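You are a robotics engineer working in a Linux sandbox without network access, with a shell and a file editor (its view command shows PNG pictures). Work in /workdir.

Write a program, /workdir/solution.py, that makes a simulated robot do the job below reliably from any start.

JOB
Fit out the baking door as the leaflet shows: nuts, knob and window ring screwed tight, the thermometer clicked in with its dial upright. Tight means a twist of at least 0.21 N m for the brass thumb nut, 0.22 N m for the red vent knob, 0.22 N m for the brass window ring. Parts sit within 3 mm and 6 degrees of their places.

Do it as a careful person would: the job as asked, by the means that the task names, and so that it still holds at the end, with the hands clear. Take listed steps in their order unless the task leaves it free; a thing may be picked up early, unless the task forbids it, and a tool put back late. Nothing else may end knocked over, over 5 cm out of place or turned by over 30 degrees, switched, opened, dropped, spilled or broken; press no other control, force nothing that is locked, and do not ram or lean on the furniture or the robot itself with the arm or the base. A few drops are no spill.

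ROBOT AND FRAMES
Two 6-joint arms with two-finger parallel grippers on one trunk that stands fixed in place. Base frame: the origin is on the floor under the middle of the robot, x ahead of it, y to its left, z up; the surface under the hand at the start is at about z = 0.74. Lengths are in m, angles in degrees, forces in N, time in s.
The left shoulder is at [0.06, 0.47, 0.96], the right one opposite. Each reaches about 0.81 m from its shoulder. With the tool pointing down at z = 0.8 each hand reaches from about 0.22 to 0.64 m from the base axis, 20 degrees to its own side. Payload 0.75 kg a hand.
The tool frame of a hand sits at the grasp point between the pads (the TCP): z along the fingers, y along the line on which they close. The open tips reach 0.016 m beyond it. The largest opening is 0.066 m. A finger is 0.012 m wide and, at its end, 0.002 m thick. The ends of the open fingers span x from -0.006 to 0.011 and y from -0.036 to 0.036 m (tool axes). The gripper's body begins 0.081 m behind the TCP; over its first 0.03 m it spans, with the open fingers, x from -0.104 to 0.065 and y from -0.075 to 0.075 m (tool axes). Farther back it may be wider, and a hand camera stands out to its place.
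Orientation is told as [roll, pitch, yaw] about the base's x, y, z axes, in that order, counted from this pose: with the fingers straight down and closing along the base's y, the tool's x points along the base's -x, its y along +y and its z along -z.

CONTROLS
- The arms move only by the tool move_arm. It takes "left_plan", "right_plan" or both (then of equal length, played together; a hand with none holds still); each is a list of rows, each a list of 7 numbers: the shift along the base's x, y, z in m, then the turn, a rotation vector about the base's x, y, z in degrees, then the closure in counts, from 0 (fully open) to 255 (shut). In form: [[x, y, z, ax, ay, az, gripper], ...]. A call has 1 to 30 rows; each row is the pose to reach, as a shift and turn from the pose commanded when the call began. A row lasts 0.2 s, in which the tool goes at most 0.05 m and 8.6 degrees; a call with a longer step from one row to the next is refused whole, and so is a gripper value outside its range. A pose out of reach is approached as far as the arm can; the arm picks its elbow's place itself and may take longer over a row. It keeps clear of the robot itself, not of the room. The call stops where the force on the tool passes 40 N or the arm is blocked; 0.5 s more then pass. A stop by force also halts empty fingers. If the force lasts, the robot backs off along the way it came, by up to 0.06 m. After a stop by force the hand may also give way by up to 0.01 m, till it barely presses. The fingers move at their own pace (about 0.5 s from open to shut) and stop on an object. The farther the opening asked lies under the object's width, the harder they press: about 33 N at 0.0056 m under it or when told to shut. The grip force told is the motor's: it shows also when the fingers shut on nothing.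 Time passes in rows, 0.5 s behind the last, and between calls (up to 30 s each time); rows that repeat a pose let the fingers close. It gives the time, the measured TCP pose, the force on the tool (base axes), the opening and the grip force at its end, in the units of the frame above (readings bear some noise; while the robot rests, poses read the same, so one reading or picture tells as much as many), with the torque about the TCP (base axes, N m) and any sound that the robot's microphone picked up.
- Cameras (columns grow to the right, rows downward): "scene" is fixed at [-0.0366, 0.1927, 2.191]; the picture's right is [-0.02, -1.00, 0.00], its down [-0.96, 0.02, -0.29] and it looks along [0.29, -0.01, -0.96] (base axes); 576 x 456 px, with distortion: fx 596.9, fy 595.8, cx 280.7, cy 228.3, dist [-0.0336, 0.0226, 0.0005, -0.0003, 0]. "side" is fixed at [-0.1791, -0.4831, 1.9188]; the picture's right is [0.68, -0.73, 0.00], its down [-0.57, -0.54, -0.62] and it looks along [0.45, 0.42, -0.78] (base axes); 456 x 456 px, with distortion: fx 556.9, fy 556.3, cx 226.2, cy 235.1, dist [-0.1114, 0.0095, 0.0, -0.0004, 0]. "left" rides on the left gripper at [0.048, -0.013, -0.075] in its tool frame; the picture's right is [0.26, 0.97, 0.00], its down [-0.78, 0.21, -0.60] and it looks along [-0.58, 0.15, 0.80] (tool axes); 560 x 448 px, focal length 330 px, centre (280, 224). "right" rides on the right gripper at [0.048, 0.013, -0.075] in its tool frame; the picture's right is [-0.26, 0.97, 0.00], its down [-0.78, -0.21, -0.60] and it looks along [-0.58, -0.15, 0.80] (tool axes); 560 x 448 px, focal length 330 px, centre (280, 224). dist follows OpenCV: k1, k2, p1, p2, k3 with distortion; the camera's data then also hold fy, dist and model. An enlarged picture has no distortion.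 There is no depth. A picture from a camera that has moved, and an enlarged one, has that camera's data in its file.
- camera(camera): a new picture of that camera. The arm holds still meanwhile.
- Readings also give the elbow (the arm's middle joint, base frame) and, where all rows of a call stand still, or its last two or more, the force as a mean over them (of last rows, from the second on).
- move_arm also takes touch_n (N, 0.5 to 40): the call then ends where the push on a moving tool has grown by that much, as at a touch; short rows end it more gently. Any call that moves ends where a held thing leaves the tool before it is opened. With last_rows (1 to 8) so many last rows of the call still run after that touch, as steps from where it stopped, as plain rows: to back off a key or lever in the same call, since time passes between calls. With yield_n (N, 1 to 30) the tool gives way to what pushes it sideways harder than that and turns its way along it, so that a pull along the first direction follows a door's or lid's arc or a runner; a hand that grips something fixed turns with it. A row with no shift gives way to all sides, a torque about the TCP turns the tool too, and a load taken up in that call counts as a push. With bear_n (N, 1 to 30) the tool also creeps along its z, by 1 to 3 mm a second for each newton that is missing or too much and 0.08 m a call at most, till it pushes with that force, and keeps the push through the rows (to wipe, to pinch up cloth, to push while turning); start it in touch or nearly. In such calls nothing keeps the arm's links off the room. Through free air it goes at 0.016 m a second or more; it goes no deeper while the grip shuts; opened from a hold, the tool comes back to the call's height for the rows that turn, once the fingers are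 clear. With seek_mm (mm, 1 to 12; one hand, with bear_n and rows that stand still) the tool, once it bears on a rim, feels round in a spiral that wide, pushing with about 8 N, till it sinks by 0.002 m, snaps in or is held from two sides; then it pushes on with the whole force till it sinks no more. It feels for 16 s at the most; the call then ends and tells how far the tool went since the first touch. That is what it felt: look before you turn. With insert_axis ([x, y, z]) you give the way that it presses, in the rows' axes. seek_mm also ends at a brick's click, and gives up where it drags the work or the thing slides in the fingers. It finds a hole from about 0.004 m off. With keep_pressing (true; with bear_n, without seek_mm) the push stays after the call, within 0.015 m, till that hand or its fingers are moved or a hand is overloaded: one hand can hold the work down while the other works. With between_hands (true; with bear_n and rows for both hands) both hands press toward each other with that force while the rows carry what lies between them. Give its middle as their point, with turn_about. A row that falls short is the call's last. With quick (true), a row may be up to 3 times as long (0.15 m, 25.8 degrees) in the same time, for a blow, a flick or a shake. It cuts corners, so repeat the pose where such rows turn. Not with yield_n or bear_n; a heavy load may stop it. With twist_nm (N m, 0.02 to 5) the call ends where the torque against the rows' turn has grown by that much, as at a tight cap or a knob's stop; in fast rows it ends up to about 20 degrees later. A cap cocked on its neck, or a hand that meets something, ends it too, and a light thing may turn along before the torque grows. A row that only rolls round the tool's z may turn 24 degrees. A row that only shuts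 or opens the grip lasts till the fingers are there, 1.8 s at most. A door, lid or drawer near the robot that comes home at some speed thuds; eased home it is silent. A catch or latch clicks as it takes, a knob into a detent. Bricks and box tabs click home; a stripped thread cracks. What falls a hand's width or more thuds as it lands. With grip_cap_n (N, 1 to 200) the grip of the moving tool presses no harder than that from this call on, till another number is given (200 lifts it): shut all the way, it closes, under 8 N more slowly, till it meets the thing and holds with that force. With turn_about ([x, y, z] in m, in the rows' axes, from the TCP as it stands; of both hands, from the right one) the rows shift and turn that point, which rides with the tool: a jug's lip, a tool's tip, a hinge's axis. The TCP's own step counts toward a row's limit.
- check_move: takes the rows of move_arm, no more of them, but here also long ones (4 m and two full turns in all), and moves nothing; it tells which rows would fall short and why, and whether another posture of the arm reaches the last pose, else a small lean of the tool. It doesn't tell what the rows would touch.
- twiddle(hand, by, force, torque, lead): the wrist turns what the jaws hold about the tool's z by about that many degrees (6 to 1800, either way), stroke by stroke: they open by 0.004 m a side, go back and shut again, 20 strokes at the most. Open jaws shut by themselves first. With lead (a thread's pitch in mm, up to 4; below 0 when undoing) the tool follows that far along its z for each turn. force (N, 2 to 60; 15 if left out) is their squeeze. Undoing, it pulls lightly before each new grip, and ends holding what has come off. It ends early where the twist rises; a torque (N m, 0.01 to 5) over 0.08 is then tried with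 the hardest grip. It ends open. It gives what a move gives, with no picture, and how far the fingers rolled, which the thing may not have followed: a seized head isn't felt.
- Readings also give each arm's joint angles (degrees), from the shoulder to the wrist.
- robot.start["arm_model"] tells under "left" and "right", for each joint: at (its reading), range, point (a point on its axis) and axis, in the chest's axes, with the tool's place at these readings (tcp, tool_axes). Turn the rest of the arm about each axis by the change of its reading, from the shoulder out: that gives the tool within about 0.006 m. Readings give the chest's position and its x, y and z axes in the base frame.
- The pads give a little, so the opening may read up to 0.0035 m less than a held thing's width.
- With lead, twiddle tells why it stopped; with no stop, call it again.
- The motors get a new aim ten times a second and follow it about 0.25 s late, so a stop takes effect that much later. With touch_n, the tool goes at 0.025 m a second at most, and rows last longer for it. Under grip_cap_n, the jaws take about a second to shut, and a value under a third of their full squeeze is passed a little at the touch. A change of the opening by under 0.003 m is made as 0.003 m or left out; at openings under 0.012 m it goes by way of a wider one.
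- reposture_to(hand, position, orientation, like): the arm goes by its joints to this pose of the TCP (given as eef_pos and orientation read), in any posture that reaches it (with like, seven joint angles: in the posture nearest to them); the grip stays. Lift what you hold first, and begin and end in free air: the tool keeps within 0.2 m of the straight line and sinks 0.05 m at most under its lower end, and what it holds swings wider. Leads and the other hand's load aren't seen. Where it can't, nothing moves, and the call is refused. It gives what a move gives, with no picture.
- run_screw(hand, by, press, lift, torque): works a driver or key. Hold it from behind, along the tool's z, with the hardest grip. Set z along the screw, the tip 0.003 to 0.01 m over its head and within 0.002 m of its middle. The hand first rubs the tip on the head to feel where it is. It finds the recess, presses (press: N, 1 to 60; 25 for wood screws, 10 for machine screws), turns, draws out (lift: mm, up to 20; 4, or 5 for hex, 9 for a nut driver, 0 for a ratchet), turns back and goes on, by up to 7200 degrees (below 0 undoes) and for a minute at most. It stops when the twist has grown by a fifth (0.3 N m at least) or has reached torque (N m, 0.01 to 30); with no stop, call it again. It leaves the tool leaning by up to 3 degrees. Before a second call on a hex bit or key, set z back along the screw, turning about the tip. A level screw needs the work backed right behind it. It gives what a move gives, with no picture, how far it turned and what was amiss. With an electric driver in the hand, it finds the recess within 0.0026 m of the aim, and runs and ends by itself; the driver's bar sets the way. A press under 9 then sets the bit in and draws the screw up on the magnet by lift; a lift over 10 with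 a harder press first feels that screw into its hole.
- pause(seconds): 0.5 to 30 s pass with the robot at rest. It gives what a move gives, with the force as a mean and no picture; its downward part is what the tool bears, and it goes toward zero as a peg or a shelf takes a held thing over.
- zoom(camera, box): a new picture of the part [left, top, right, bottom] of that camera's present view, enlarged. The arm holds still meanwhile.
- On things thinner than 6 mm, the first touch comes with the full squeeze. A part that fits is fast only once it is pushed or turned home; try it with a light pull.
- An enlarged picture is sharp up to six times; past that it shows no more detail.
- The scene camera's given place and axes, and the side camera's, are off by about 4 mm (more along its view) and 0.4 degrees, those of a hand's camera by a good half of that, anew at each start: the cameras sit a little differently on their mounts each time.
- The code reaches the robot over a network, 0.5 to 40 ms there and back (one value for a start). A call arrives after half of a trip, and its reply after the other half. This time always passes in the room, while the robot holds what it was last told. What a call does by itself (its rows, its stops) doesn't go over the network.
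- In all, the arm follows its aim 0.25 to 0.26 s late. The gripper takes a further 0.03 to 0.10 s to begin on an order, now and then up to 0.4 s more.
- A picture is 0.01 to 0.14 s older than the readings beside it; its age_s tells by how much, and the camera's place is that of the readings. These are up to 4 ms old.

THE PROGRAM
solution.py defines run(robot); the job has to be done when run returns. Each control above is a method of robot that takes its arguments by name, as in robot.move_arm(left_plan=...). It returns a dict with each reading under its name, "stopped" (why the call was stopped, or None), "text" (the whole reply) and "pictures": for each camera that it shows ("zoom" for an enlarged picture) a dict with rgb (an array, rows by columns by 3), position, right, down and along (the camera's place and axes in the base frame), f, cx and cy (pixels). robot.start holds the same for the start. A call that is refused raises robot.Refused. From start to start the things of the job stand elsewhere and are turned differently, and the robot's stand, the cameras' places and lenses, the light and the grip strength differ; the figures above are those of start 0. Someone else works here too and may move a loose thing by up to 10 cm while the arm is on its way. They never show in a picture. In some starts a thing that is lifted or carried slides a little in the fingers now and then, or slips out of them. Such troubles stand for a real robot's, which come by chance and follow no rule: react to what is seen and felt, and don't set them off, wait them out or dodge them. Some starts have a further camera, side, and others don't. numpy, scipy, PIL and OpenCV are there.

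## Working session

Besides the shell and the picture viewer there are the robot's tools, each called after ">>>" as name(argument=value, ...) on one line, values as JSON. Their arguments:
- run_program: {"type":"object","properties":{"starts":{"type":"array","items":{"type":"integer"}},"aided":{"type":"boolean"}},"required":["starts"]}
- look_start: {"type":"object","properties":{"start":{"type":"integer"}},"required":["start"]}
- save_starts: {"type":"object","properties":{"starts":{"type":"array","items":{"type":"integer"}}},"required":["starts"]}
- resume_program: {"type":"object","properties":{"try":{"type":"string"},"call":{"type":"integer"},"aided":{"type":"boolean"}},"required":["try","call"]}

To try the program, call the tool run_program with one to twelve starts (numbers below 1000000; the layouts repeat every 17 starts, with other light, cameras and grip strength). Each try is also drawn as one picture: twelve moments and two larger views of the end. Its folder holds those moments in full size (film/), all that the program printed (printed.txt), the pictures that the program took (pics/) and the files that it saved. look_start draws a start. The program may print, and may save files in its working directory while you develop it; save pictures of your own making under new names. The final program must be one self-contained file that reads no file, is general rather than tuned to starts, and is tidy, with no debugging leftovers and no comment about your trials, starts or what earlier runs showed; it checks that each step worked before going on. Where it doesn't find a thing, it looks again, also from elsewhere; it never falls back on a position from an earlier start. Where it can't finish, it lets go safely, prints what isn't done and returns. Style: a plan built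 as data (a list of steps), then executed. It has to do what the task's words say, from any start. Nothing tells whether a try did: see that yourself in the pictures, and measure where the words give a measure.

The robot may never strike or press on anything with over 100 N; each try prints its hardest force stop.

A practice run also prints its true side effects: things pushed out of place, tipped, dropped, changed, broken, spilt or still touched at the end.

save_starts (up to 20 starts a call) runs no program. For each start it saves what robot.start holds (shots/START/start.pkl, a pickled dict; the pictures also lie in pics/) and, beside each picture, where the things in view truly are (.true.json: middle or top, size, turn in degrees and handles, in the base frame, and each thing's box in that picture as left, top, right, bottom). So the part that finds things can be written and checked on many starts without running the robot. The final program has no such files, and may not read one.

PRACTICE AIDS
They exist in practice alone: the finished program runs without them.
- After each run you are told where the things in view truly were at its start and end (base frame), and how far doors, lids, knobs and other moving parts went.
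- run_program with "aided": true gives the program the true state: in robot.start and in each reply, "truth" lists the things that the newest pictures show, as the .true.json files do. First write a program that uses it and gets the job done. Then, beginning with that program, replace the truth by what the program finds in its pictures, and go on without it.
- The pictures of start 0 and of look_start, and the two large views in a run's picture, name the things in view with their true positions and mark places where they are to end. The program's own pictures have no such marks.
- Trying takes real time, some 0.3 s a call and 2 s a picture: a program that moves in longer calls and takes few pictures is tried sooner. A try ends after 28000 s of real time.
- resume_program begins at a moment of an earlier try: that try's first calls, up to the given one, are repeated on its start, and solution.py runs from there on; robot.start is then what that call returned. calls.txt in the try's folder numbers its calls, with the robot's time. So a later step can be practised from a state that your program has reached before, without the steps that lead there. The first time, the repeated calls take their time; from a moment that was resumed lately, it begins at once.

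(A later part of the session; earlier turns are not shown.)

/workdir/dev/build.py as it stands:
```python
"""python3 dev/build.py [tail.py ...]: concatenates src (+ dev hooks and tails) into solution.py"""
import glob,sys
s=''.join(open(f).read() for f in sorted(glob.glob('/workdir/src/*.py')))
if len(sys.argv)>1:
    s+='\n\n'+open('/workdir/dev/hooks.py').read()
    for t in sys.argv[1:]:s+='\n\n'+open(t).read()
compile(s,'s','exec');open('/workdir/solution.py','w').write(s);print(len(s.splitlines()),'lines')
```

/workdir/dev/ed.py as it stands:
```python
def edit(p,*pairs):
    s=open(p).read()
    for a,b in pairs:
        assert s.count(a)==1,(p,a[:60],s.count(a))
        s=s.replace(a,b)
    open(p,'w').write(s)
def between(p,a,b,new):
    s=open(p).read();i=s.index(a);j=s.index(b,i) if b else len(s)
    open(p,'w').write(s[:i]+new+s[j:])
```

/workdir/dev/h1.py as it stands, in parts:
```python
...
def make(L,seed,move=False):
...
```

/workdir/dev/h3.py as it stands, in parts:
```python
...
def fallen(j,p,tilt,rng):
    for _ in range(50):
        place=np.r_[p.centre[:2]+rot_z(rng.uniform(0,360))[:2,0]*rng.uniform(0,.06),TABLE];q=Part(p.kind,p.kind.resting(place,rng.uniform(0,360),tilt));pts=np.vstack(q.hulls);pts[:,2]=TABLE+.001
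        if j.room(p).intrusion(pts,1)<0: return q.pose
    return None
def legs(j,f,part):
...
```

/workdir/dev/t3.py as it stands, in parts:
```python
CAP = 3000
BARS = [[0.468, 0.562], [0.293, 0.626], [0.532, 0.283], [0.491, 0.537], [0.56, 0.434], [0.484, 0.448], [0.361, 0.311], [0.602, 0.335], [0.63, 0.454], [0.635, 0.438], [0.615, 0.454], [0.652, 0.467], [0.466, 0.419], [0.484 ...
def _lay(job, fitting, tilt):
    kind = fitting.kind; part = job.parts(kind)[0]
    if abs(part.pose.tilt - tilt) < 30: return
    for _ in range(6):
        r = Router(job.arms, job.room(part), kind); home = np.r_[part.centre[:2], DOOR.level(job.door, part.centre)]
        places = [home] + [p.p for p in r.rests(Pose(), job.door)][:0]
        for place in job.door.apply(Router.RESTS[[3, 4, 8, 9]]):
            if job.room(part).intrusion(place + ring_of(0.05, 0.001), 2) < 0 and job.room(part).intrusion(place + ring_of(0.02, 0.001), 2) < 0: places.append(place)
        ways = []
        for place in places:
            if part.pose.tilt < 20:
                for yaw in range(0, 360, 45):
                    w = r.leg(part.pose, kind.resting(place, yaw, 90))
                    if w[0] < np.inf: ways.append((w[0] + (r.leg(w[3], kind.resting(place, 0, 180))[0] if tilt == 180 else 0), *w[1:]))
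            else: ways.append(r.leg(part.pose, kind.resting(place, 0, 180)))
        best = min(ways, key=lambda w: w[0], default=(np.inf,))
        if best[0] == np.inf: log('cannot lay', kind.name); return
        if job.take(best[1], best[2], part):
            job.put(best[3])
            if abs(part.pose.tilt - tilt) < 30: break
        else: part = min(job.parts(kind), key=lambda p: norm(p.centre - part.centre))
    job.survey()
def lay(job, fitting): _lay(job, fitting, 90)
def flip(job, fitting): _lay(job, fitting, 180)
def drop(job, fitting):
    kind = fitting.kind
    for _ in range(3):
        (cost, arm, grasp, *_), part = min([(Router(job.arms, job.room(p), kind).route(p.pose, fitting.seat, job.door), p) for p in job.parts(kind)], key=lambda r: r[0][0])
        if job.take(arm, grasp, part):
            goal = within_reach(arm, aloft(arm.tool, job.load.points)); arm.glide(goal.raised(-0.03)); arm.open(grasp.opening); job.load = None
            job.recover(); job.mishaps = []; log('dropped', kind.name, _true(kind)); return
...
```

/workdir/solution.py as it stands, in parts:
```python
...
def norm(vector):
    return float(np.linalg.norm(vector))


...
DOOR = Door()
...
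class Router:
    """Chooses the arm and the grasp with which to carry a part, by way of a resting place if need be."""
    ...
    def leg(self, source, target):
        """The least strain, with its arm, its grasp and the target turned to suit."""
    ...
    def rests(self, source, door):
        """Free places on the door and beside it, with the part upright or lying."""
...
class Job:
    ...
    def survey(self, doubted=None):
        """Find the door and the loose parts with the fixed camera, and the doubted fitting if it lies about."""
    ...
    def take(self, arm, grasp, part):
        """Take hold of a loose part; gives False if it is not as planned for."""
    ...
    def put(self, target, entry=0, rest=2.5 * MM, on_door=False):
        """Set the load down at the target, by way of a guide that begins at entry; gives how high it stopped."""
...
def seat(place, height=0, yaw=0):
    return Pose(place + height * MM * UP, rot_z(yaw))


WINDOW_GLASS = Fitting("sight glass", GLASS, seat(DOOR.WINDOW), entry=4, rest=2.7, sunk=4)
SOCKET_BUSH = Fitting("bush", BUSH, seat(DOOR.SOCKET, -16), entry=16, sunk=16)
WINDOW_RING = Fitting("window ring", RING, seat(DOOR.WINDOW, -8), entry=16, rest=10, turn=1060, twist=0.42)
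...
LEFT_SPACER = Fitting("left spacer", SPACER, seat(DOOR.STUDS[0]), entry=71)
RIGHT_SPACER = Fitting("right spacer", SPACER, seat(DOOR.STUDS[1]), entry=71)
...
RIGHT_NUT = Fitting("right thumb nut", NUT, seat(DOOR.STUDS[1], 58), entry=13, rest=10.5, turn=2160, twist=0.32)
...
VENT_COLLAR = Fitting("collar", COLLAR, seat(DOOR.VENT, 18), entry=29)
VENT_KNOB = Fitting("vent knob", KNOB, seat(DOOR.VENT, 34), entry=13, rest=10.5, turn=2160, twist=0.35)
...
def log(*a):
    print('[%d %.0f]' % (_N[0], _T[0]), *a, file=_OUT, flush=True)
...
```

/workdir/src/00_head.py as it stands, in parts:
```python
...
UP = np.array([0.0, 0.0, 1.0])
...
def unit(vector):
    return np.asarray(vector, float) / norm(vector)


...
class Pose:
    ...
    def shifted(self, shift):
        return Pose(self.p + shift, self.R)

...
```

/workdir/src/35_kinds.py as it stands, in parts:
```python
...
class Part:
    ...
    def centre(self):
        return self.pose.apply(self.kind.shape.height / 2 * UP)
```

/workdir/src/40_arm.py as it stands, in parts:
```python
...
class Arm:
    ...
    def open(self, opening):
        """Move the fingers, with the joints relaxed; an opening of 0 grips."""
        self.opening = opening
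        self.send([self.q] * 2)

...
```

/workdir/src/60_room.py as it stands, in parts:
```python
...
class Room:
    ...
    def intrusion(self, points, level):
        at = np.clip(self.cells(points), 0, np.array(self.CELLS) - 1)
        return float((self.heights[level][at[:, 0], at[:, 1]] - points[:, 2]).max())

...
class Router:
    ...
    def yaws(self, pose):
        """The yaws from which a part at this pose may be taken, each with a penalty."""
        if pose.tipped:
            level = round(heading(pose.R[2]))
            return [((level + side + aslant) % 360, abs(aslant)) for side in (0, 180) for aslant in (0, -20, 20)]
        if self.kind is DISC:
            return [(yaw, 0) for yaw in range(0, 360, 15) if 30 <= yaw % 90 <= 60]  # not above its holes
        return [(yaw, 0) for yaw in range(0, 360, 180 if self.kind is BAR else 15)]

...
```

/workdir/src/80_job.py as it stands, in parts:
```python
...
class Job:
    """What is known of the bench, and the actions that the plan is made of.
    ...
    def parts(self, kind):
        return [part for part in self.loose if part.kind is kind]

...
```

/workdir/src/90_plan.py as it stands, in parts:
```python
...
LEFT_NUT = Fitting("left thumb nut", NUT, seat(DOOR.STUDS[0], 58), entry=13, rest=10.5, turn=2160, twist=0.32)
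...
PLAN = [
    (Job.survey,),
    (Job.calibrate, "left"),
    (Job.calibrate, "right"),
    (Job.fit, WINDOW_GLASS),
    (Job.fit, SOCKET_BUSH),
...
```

```bash
cd /workdir; export OMP_NUM_THREADS=1; cat > dev/h4.py <<'E'
"""python3 dev/h4.py layouts seeds fittings: plans for parts that have rolled against something or turned over"""
exec(open('/workdir/dev/h3.py').read().split("if __name__")[0])
def rolled(j,p,rng):
    room=j.room(p)
    for _ in range(60):
        q=fallen(j,p,90,rng)
        if q is None: return None
        way=unit(np.cross(q.R[:,2],UP))
        for k in range(150):
            n=q.shifted(way*.001);pts=np.vstack(Part(p.kind,n).hulls);pts[:,2]+=.002
            if room.intrusion(pts,0)>0: return q.shifted(-way*.001) if Part(p.kind,q).centre[0]>.24 else None
            q=n
for L in eval(sys.argv[1]):
    for seed in eval(sys.argv[2]):
        t=time.time();j=make(L,seed);rng=np.random.default_rng(seed+L*7);out=[]
        for step in PLAN:
            if step[0] is not Job.fit:continue
            f=step[1];part=j.parts(f.kind)[0];p0=part.pose
            if f in eval(sys.argv[3]):
                q=rolled(j,part,rng)
                if q: part.pose=q;out.append('%s R%s'%(f.name.split()[-1],legs(j,f,part)))
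                if f is LEFT_NUT:
                    part.pose=p0;q=fallen(j,part,180,rng)
                    if q: part.pose=q;out.append('%s F%s'%(f.name.split()[-1],legs(j,f,part)))
            j.loose.remove(part);j.heights[f]=0
        print(L,seed,'%.0fs'%(time.time()-t),'; '.join(out),flush=True)
E
F="(WINDOW_GLASS,SOCKET_BUSH,WINDOW_RING,LEFT_SPACER,LEFT_NUT,VENT_COLLAR,VENT_KNOB)"
(timeout 560 python3 dev/h4.py "[0,2,4,6]" "[1]" "$F" > /tmp/o1 2>&1 & timeout 560 python3 dev/h4.py "[11,7,9,14]" "[1]" "$F" > /tmp/o2 2>&1; wait); cat /tmp/o1 /tmp/o2
```

```text
Traceback (most recent call last):
  File "/workdir/dev/h4.py", line 2, in <module>
    exec(open('/workdir/dev/h3.py').read().split("if __name__")[0])
    ~~~~^^^^^^^^^^^^^^^^^^^^^^^^^^^^^^^^^^^^^^^^^^^^^^^^^^^^^^^^^^^
  File "<string>", line 2
    exec(open('/workdir/dev/h1.py').read().split("
                                                 ^
SyntaxError: unterminated string literal (detected at line 2)
Traceback (most recent call last):
  File "/workdir/dev/h4.py", line 2, in <module>
    exec(open('/workdir/dev/h3.py').read().split("if __name__")[0])
    ~~~~^^^^^^^^^^^^^^^^^^^^^^^^^^^^^^^^^^^^^^^^^^^^^^^^^^^^^^^^^^^
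  File "<string>", line 2
    exec(open('/workdir/dev/h1.py').read().split("
                                                 ^
SyntaxError: unterminated string literal (detected at line 2)
```

```bash
cd /workdir; export OMP_NUM_THREADS=1; sed -i '2s/.*/exec(open("\/workdir\/dev\/h3.py").read().rsplit("if __name__",1)[0])/' dev/h4.py
F="(WINDOW_GLASS,SOCKET_BUSH,WINDOW_RING,LEFT_SPACER,LEFT_NUT,VENT_COLLAR,VENT_KNOB)"
(timeout 560 python3 dev/h4.py "[0,2,4,6]" "[1]" "$F" > /tmp/o1 2>&1 & timeout 560 python3 dev/h4.py "[11,7,9,14]" "[1]" "$F" > /tmp/o2 2>&1; wait); cat /tmp/o1 /tmp/o2
```

```text
0 1 68s glass R 143l90 45l32; bush R 167r90 99l88 64l44; ring R 92r104 52l44; spacer R 126l112 52l44; nut F 154l144 72l90 39l56; collar R 129r88 51r44; knob R 81r90 45r48
2 1 48s glass R 108r88 46r32; ring R 45r56; nut R 179l90 39l56; nut F 175l144 71l88 39l56; collar R 100r90 61r36; knob R INF[558. -54.] y-171
4 1 49s glass R 75r56; bush R 76r48 0l0; ring R INF[634. 111.] y62; nut R INF[657. 348.] y129; nut F 155l144 72l90 39l56; collar R INF[546. -10.] y-74; knob R 84r90 46r32
6 1 42s glass R 67r56; bush R INF[649.  46.] y61; ring R 76r90 45r40; spacer R 70l48; nut F 179l144 70l90 38r48; collar R 112r90 54r36
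11 1 35s glass R INF[ 484. -109.] y119; bush R 181r120 75l36; ring R 82r90 49l44; spacer R 196l112 45l48; nut R 105l90 40l56; nut F 139l144 40l56; knob R INF[ 493. -110.] y-137
7 1 37s glass R 66r56; bush R 199r72 62r36; ring R 60r56; nut F 155l144 72l90 40l56; knob R 86r90 46r32
9 1 48s glass R 88r56; bush R 130r56 0l0; ring R 83r90 45r44; spacer R 107l90 47l56; nut R 121l120 40l56; nut F 159l144 72l90 39l56; collar R INF[ 557. -259.] y-42; knob R 84r90 45r32
14 1 45s glass R 95r56; bush R 136r90 72l56; ring R INF[ 675. -120.] y94; spacer R 105l90 46l48; nut R 99l90 39l56; nut F 153l144 72l88 39l56; collar R 134r90 44r40; knob R 96r90 38r48
```

```bash
cd /workdir; export OMP_NUM_THREADS=1; python3 - <<'E'
exec(open('dev/ed.py').read())
edit('src/60_room.py',('''            return [((level + side + aslant) % 360, abs(aslant)) for side in (0, 180) for aslant in (0, -20, 20)]''','''            return [((level + side + aslant) % 360, abs(aslant))
                    for side in (0, 180) for aslant in (0, -20, 20, -35, 35)]'''))
E
F="(WINDOW_GLASS,SOCKET_BUSH,WINDOW_RING,LEFT_SPACER,LEFT_NUT,VENT_COLLAR,VENT_KNOB)"
(timeout 560 python3 dev/h4.py "[2,4,6]" "[1]" "$F" > /tmp/o1 2>&1 & timeout 560 python3 dev/h4.py "[11,9,14]" "[1]" "$F" > /tmp/o2 2>&1; wait); cat /tmp/o1 /tmp/o2
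```

```text
2 1 58s glass R 108r88 46r32; ring R 45r56; nut R 179l90 39l56; nut F 175l144 71l88 39l56; collar R 100r90 61r36; knob R 238r-72 40r36
4 1 79s glass R 75r56; bush R 76r48 0l0; ring R 122l90 45l40; nut R INF[657. 348.] y129; nut F 155l144 72l90 39l56; collar R INF[546. -10.] y-74; knob R 84r90 46r32
6 1 60s glass R 67r56; bush R INF[649.  46.] y61; ring R 76r90 45r40; spacer R 70l48; nut F 179l144 70l90 38r48; collar R 112r90 54r36
11 1 48s glass R 240r112 63l32; bush R 181r120 75l36; ring R 82r90 49l44; spacer R 196l112 45l48; nut R 105l90 40l56; nut F 139l144 40l56; knob R 162r48
9 1 76s glass R 88r56; bush R 130r56 0l0; ring R 83r90 45r44; spacer R 107l90 47l56; nut R 121l120 40l56; nut F 159l144 72l90 39l56; collar R INF[ 557. -259.] y-42; knob R 84r90 45r32
14 1 74s glass R 95r56; bush R 136r90 72l56; ring R 200r90 52l40; spacer R 105l90 46l48; nut R 99l90 39l56; nut F 153l144 72l88 39l56; collar R 134r90 44r40; knob R 96r90 38r48
```

```bash
cd /workdir; export OMP_NUM_THREADS=1; python3 - <<'E'
s=open('dev/t3.py').read()
s=s[:s.index('def drop(')].replace('CAP = 3000','CAP = 3300').replace("    job.survey()\n","    job.survey() if tilt == 180 else None\n")
s+='''def faces(job, fitting):
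    kind = fitting.kind
    for _ in range(5):
        part = max(job.parts(kind), key=lambda p: p.pose.tilt)
        r = Router(job.arms, job.room(part), kind); r.styles = [(90, 90), (90, -90)]
        best = min([r.leg(part.pose, rest) for rest in r.rests(part.pose, job.door) if rest.tipped], key=lambda w: w[0], default=(np.inf,))
        if best[0] == np.inf: log('no face grasp'); return
        if job.take(best[1], best[2], part):
            job.put(best[3]); return
def plan_for(robot):
    bar = [t['centre'][:2] for t in robot.start['truth'] if 'bar' in t['name']][0]
    L = int(np.linalg.norm(np.array(BARS) - bar, axis=1).argmin()); log('layout', L)
    VENT_COLLAR.seat = seat(DOOR.VENT); VENT_COLLAR.entry = 47
    steps = []
    for how, f in TESTS[L]:
        steps += [(how, f)] + [(faces, f)] * (how is lay) + [(Job.fit, f)]
        if f is LEFT_NUT: steps += [(Job.fit, RIGHT_NUT)]
        if f is LEFT_SPACER: steps += [(Job.fit, RIGHT_SPACER)]
    return PLAN[:3] + steps + PLAN[-1:]
TESTS = {0: [(lay, WINDOW_GLASS), (flip, LEFT_NUT)], 2: [(lay, WINDOW_RING), (lay, VENT_COLLAR)],
         14: [(lay, SOCKET_BUSH), (lay, LEFT_SPACER)], 5: [(lay, VENT_KNOB), (lay, LEFT_NUT)]}
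'''
open('dev/t5.py','w').write(s)
E
python3 dev/build.py dev/t5.py; python3 -m py_compile solution.py
```

```text
2250 lines
```

>>> run_program(starts=[85,87,99,90], aided=true)

```text
start 85: the program ran to its end; ended at 395 s after 216 calls; force stops 0; side effects: none; picture: runs/020_start85/film.png
truly, at the start (base frame, m): long ceramic spacer middle [0.608, 0.334, 0.758], turned 108.0 degrees; long ceramic spacer middle [0.339, 0.422, 0.758], turned -89.0 degrees; wooden handle bar middle [0.468, 0.562, 0.751], turned -90.0 degrees; steel vent disc middle [0.297, -0.085, 0.749], turned -71.0 degrees; short brass collar middle [0.409, -0.129, 0.748], turned -66.0 degrees; round sight glass middle [0.608, 0.2, 0.746], turned 107.0 degrees; stepped ceramic bush middle [0.367, -0.202, 0.754], turned -124.0 degrees; brass thumb nut middle [0.274, 0.436, 0.748], turned 132.0 degrees; brass thumb nut middle [0.563, 0.534, 0.748], turned 62.0 degrees; red vent knob middle [0.586, -0.221, 0.75], turned 122.0 degrees; brass window ring middle [0.438, -0.053, 0.752], turned 103.0 degrees; oven thermometer middle [0.332, 0.56, 0.756], turned 158.0 degrees; baking door middle [0.395, 0.19, 0.791], turned -90.0 degrees
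truly, at the end (base frame, m): long ceramic spacer middle [0.608, 0.334, 0.758], turned 108.0 degrees; long ceramic spacer middle [0.339, 0.422, 0.758], turned -89.0 degrees; wooden handle bar middle [0.468, 0.562, 0.751], turned -90.0 degrees; steel vent disc middle [0.297, -0.085, 0.749], turned -71.0 degrees; short brass collar middle [0.409, -0.129, 0.748], turned -66.0 degrees; round sight glass middle [0.474, 0.125, 0.79], turned 63.0 degrees; stepped ceramic bush middle [0.367, -0.202, 0.754], turned -124.0 degrees; brass thumb nut middle [0.38, 0.115, 0.845], turned -122.0 degrees; brass thumb nut middle [0.38, 0.265, 0.845], turned -32.0 degrees; red vent knob middle [0.586, -0.221, 0.75], turned 122.0 degrees; brass window ring middle [0.438, -0.053, 0.752], turned 103.0 degrees; oven thermometer middle [0.332, 0.56, 0.756], turned 158.0 degrees; red sealing ring middle [0.35, -0.88, 0.755], turned -90.0 degrees
216 calls 1324 s []

start 87: the program ran to its end; ended at 421 s after 228 calls; force stops 0; side effects: none; picture: runs/020_start87/film.png
truly, at the start (base frame, m): long ceramic spacer middle [0.238, 0.305, 0.758], turned -58.0 degrees; long ceramic spacer middle [0.272, 0.477, 0.758], turned 20.0 degrees; wooden handle bar middle [0.532, 0.283, 0.751], turned 13.0 degrees; steel vent disc middle [0.326, -0.281, 0.749], turned 71.0 degrees; short brass collar middle [0.474, -0.384, 0.748], turned 152.0 degrees; round sight glass middle [0.579, -0.417, 0.746], turned 169.0 degrees; stepped ceramic bush middle [0.367, -0.414, 0.754], turned 152.0 degrees; brass thumb nut middle [0.419, 0.485, 0.748], turned 54.0 degrees; brass thumb nut middle [0.374, 0.294, 0.748], turned 63.0 degrees; red vent knob middle [0.616, -0.114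, 0.75], turned 154.0 degrees; brass window ring middle [0.455, -0.218, 0.752], turned 83.0 degrees; oven thermometer middle [0.453, 0.382, 0.767], turned -139.0 degrees; baking door middle [0.395, 0.04, 0.791], turned -90.0 degrees; leaflet middle [0.768, -0.009, 0.873], turned -87.0 degrees
truly, at the end (base frame, m): long ceramic spacer middle [0.238, 0.305, 0.758], turned -58.0 degrees; long ceramic spacer middle [0.272, 0.477, 0.758], turned 20.0 degrees; wooden handle bar middle [0.532, 0.283, 0.751], turned 13.0 degrees; steel vent disc middle [0.326, -0.281, 0.749], turned 71.0 degrees; short brass collar middle [0.295, 0.041, 0.78], turned 142.0 degrees; round sight glass middle [0.579, -0.417, 0.746], turned 169.0 degrees; stepped ceramic bush middle [0.367, -0.414, 0.754], turned 152.0 degrees; brass thumb nut middle [0.419, 0.485, 0.748], turned 54.0 degrees; brass thumb nut middle [0.374, 0.294, 0.748], turned 63.0 degrees; red vent knob middle [0.616, -0.114, 0.75], turned 154.0 degrees; brass window ring middle [0.475, -0.025, 0.793], turned 167.0 degrees; oven thermometer middle [0.453, 0.382, 0.767], turned -139.0 degrees
228 calls 1478 s []

start 99: the program ran to its end; ended at 360 s after 204 calls; force stops 0; side effects: none; picture: runs/020_start99/film.png
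truly, at the start (base frame, m): long ceramic spacer middle [0.278, 0.382, 0.758], turned 81.0 degrees; long ceramic spacer middle [0.423, 0.642, 0.758], turned -66.0 degrees; wooden handle bar middle [0.583, 0.405, 0.751], turned -11.0 degrees; steel vent disc middle [0.349, -0.122, 0.749], turned -83.0 degrees; short brass collar middle [0.482, -0.092, 0.748], turned 63.0 degrees; round sight glass middle [0.626, -0.248, 0.746], turned 134.0 degrees; stepped ceramic bush middle [0.46, -0.349, 0.754], turned -40.0 degrees; brass thumb nut middle [0.401, 0.372, 0.748], turned -158.0 degrees; brass thumb nut middle [0.419, 0.44, 0.748], turned -164.0 degrees; red vent knob middle [0.471, -0.217, 0.75], turned 116.0 degrees; brass window ring middle [0.588, -0.105, 0.752], turned -79.0 degrees; oven thermometer middle [0.34, 0.45, 0.767], turned 99.0 degrees; baking door middle [0.445, 0.14, 0.791], turned -90.0 degrees
truly, at the end (base frame, m): long ceramic spacer middle [0.43, 0.065, 0.79], turned 51.0 degrees; long ceramic spacer middle [0.43, 0.215, 0.79], turned -126.0 degrees; wooden handle bar middle [0.583, 0.405, 0.751], turned -11.0 degrees; steel vent disc middle [0.349, -0.122, 0.749], turned -83.0 degrees; short brass collar middle [0.482, -0.092, 0.748], turned 63.0 degrees; round sight glass middle [0.626, -0.248, 0.746], turned 134.0 degrees; stepped ceramic bush middle [0.525, 0.205, 0.774], turned 28.0 degrees; brass thumb nut middle [0.401, 0.372, 0.748], turned -158.0 degrees; brass thumb nut middle [0.419, 0.44, 0.748], turned -164.0 degrees; red vent knob middle [0.471, -0.217, 0.75], turned 116.0 degrees; brass window ring middle [0.588, -0.105, 0.752], turned -79.0 degrees; oven thermometer middle [0.34, 0.45, 0.767], turned 99.0 degrees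; red sealing ring middle [0.4, -0.93, 0.755], turned -90.0 degrees
204 calls 1228 s []

start 90: the program ran to its end; ended at 432 s after 230 calls; force stops 0; side effects: none; picture: runs/020_start90/film.png
truly, at the start (base frame, m): long ceramic spacer middle [0.578, 0.36, 0.758], turned -153.0 degrees; long ceramic spacer middle [0.379, 0.36, 0.758], turned 69.0 degrees; wooden handle bar middle [0.484, 0.448, 0.751], turned 84.0 degrees; steel vent disc middle [0.277, -0.38, 0.749], turned 85.0 degrees; short brass collar middle [0.534, -0.159, 0.748], turned 113.0 degrees; round sight glass middle [0.585, -0.191, 0.746], turned 171.0 degrees; stepped ceramic bush middle [0.344, -0.249, 0.754], turned -3.0 degrees; brass thumb nut middle [0.25, 0.497, 0.748], turned -144.0 degrees; brass thumb nut middle [0.561, 0.471, 0.748], turned 7.0 degrees; red vent knob middle [0.272, -0.204, 0.75], turned -17.0 degrees; brass window ring middle [0.595, -0.329, 0.752], turned 63.0 degrees; oven thermometer middle [0.395, 0.623, 0.767], turned 89.0 degrees
truly, at the end (base frame, m): long ceramic spacer middle [0.578, 0.36, 0.758], turned -153.0 degrees; long ceramic spacer middle [0.379, 0.36, 0.758], turned 69.0 degrees; wooden handle bar middle [0.484, 0.448, 0.751], turned 84.0 degrees; steel vent disc middle [0.277, -0.38, 0.749], turned 85.0 degrees; short brass collar middle [0.534, -0.159, 0.748], turned 113.0 degrees; round sight glass middle [0.585, -0.191, 0.746], turned 171.0 degrees; stepped ceramic bush middle [0.344, -0.249, 0.754], turned -3.0 degrees; brass thumb nut middle [0.38, 0.016, 0.845], turned -95.0 degrees; brass thumb nut middle [0.381, 0.166, 0.845], turned -33.0 degrees; red vent knob middle [0.295, 0.091, 0.824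], turned -166.0 degrees; brass window ring middle [0.595, -0.329, 0.752], turned 63.0 degrees; oven thermometer middle [0.395, 0.623, 0.767], turned 89.0 degrees; red sealing ring middle [0.35, -0.98, 0.755], turned -90.0 degrees
230 calls 1515 s []
```

```bash
cd /workdir && export OMP_NUM_THREADS=1 && python3 dev/build.py && python3 -m py_compile solution.py && wc solution.py && awk 'length>120' solution.py | wc -l; python3 -m pyflakes solution.py 2>&1 | head; ls runs; python3 dev/ev.py 020 2>&1 | tail -40
```

```text
2092 lines
 2092 12161 99286 solution.py
0
python3.13: No module named pyflakes
002_start0
003_start11
004_start0
004_start12
004_start2
004_start7
005_start1
005_start2
005_start5
006_start1
006_start7
007_start3
007_start5
008_start1
008_start11
008_start12
008_start13
008_start2
008_start3
009_start5
011_start1
011_start11
011_start3
011_start7
012_start11
012_start14
012_start15
012_start16
012_start3
012_start7
013_start1
013_start15
013_start2
013_start3
013_start5
013_start7
014_start2
015_start34
015_start38
015_start40
015_start42
015_start43
015_start44
015_start45
015_start46
015_start47
015_start48
015_start50
015_start54
016_start51
016_start53
016_start55
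016_start57
016_start58
016_start61
016_start62
016_start63
016_start64
016_start65
016_start66
016_start71
017_start68
017_start69
017_start70
017_start72
017_start75
017_start77
017_start78
017_start79
017_start80
017_start82
017_start83
017_start88
018_start68
018_start70
018_start73
018_start82
019_start89
019_start91
019_start94
019_start96
020_start85
020_start87
020_start90
020_start99
85 glass l16 L1 h-1; nut l48 L1 l144t90 L-0; nut l0 l144t180 L-1 l56t90 L8 h8; nut l8 L8 h8
87 ring r44 L-0; ring r90t90 L-2; ring r40t90 L5 h6; collar r48 L-1; collar r90t90 L-0; collar r88t90 L-1 r44t90 L1 h0
90 knob r48 L0; knob r90t90 L1; knob r56t90 L8 h8; nut l-40 L-2; nut l90t90 L-0; nut l0 L8 h9; nut l44t90 L7 h8
99 bush r56 L-2; bush r90t90 L-0; bush r48t90 L1 l0 L-1 h0; spacer l0 L-0 h-0; spacer l0 L-0 h-0
```

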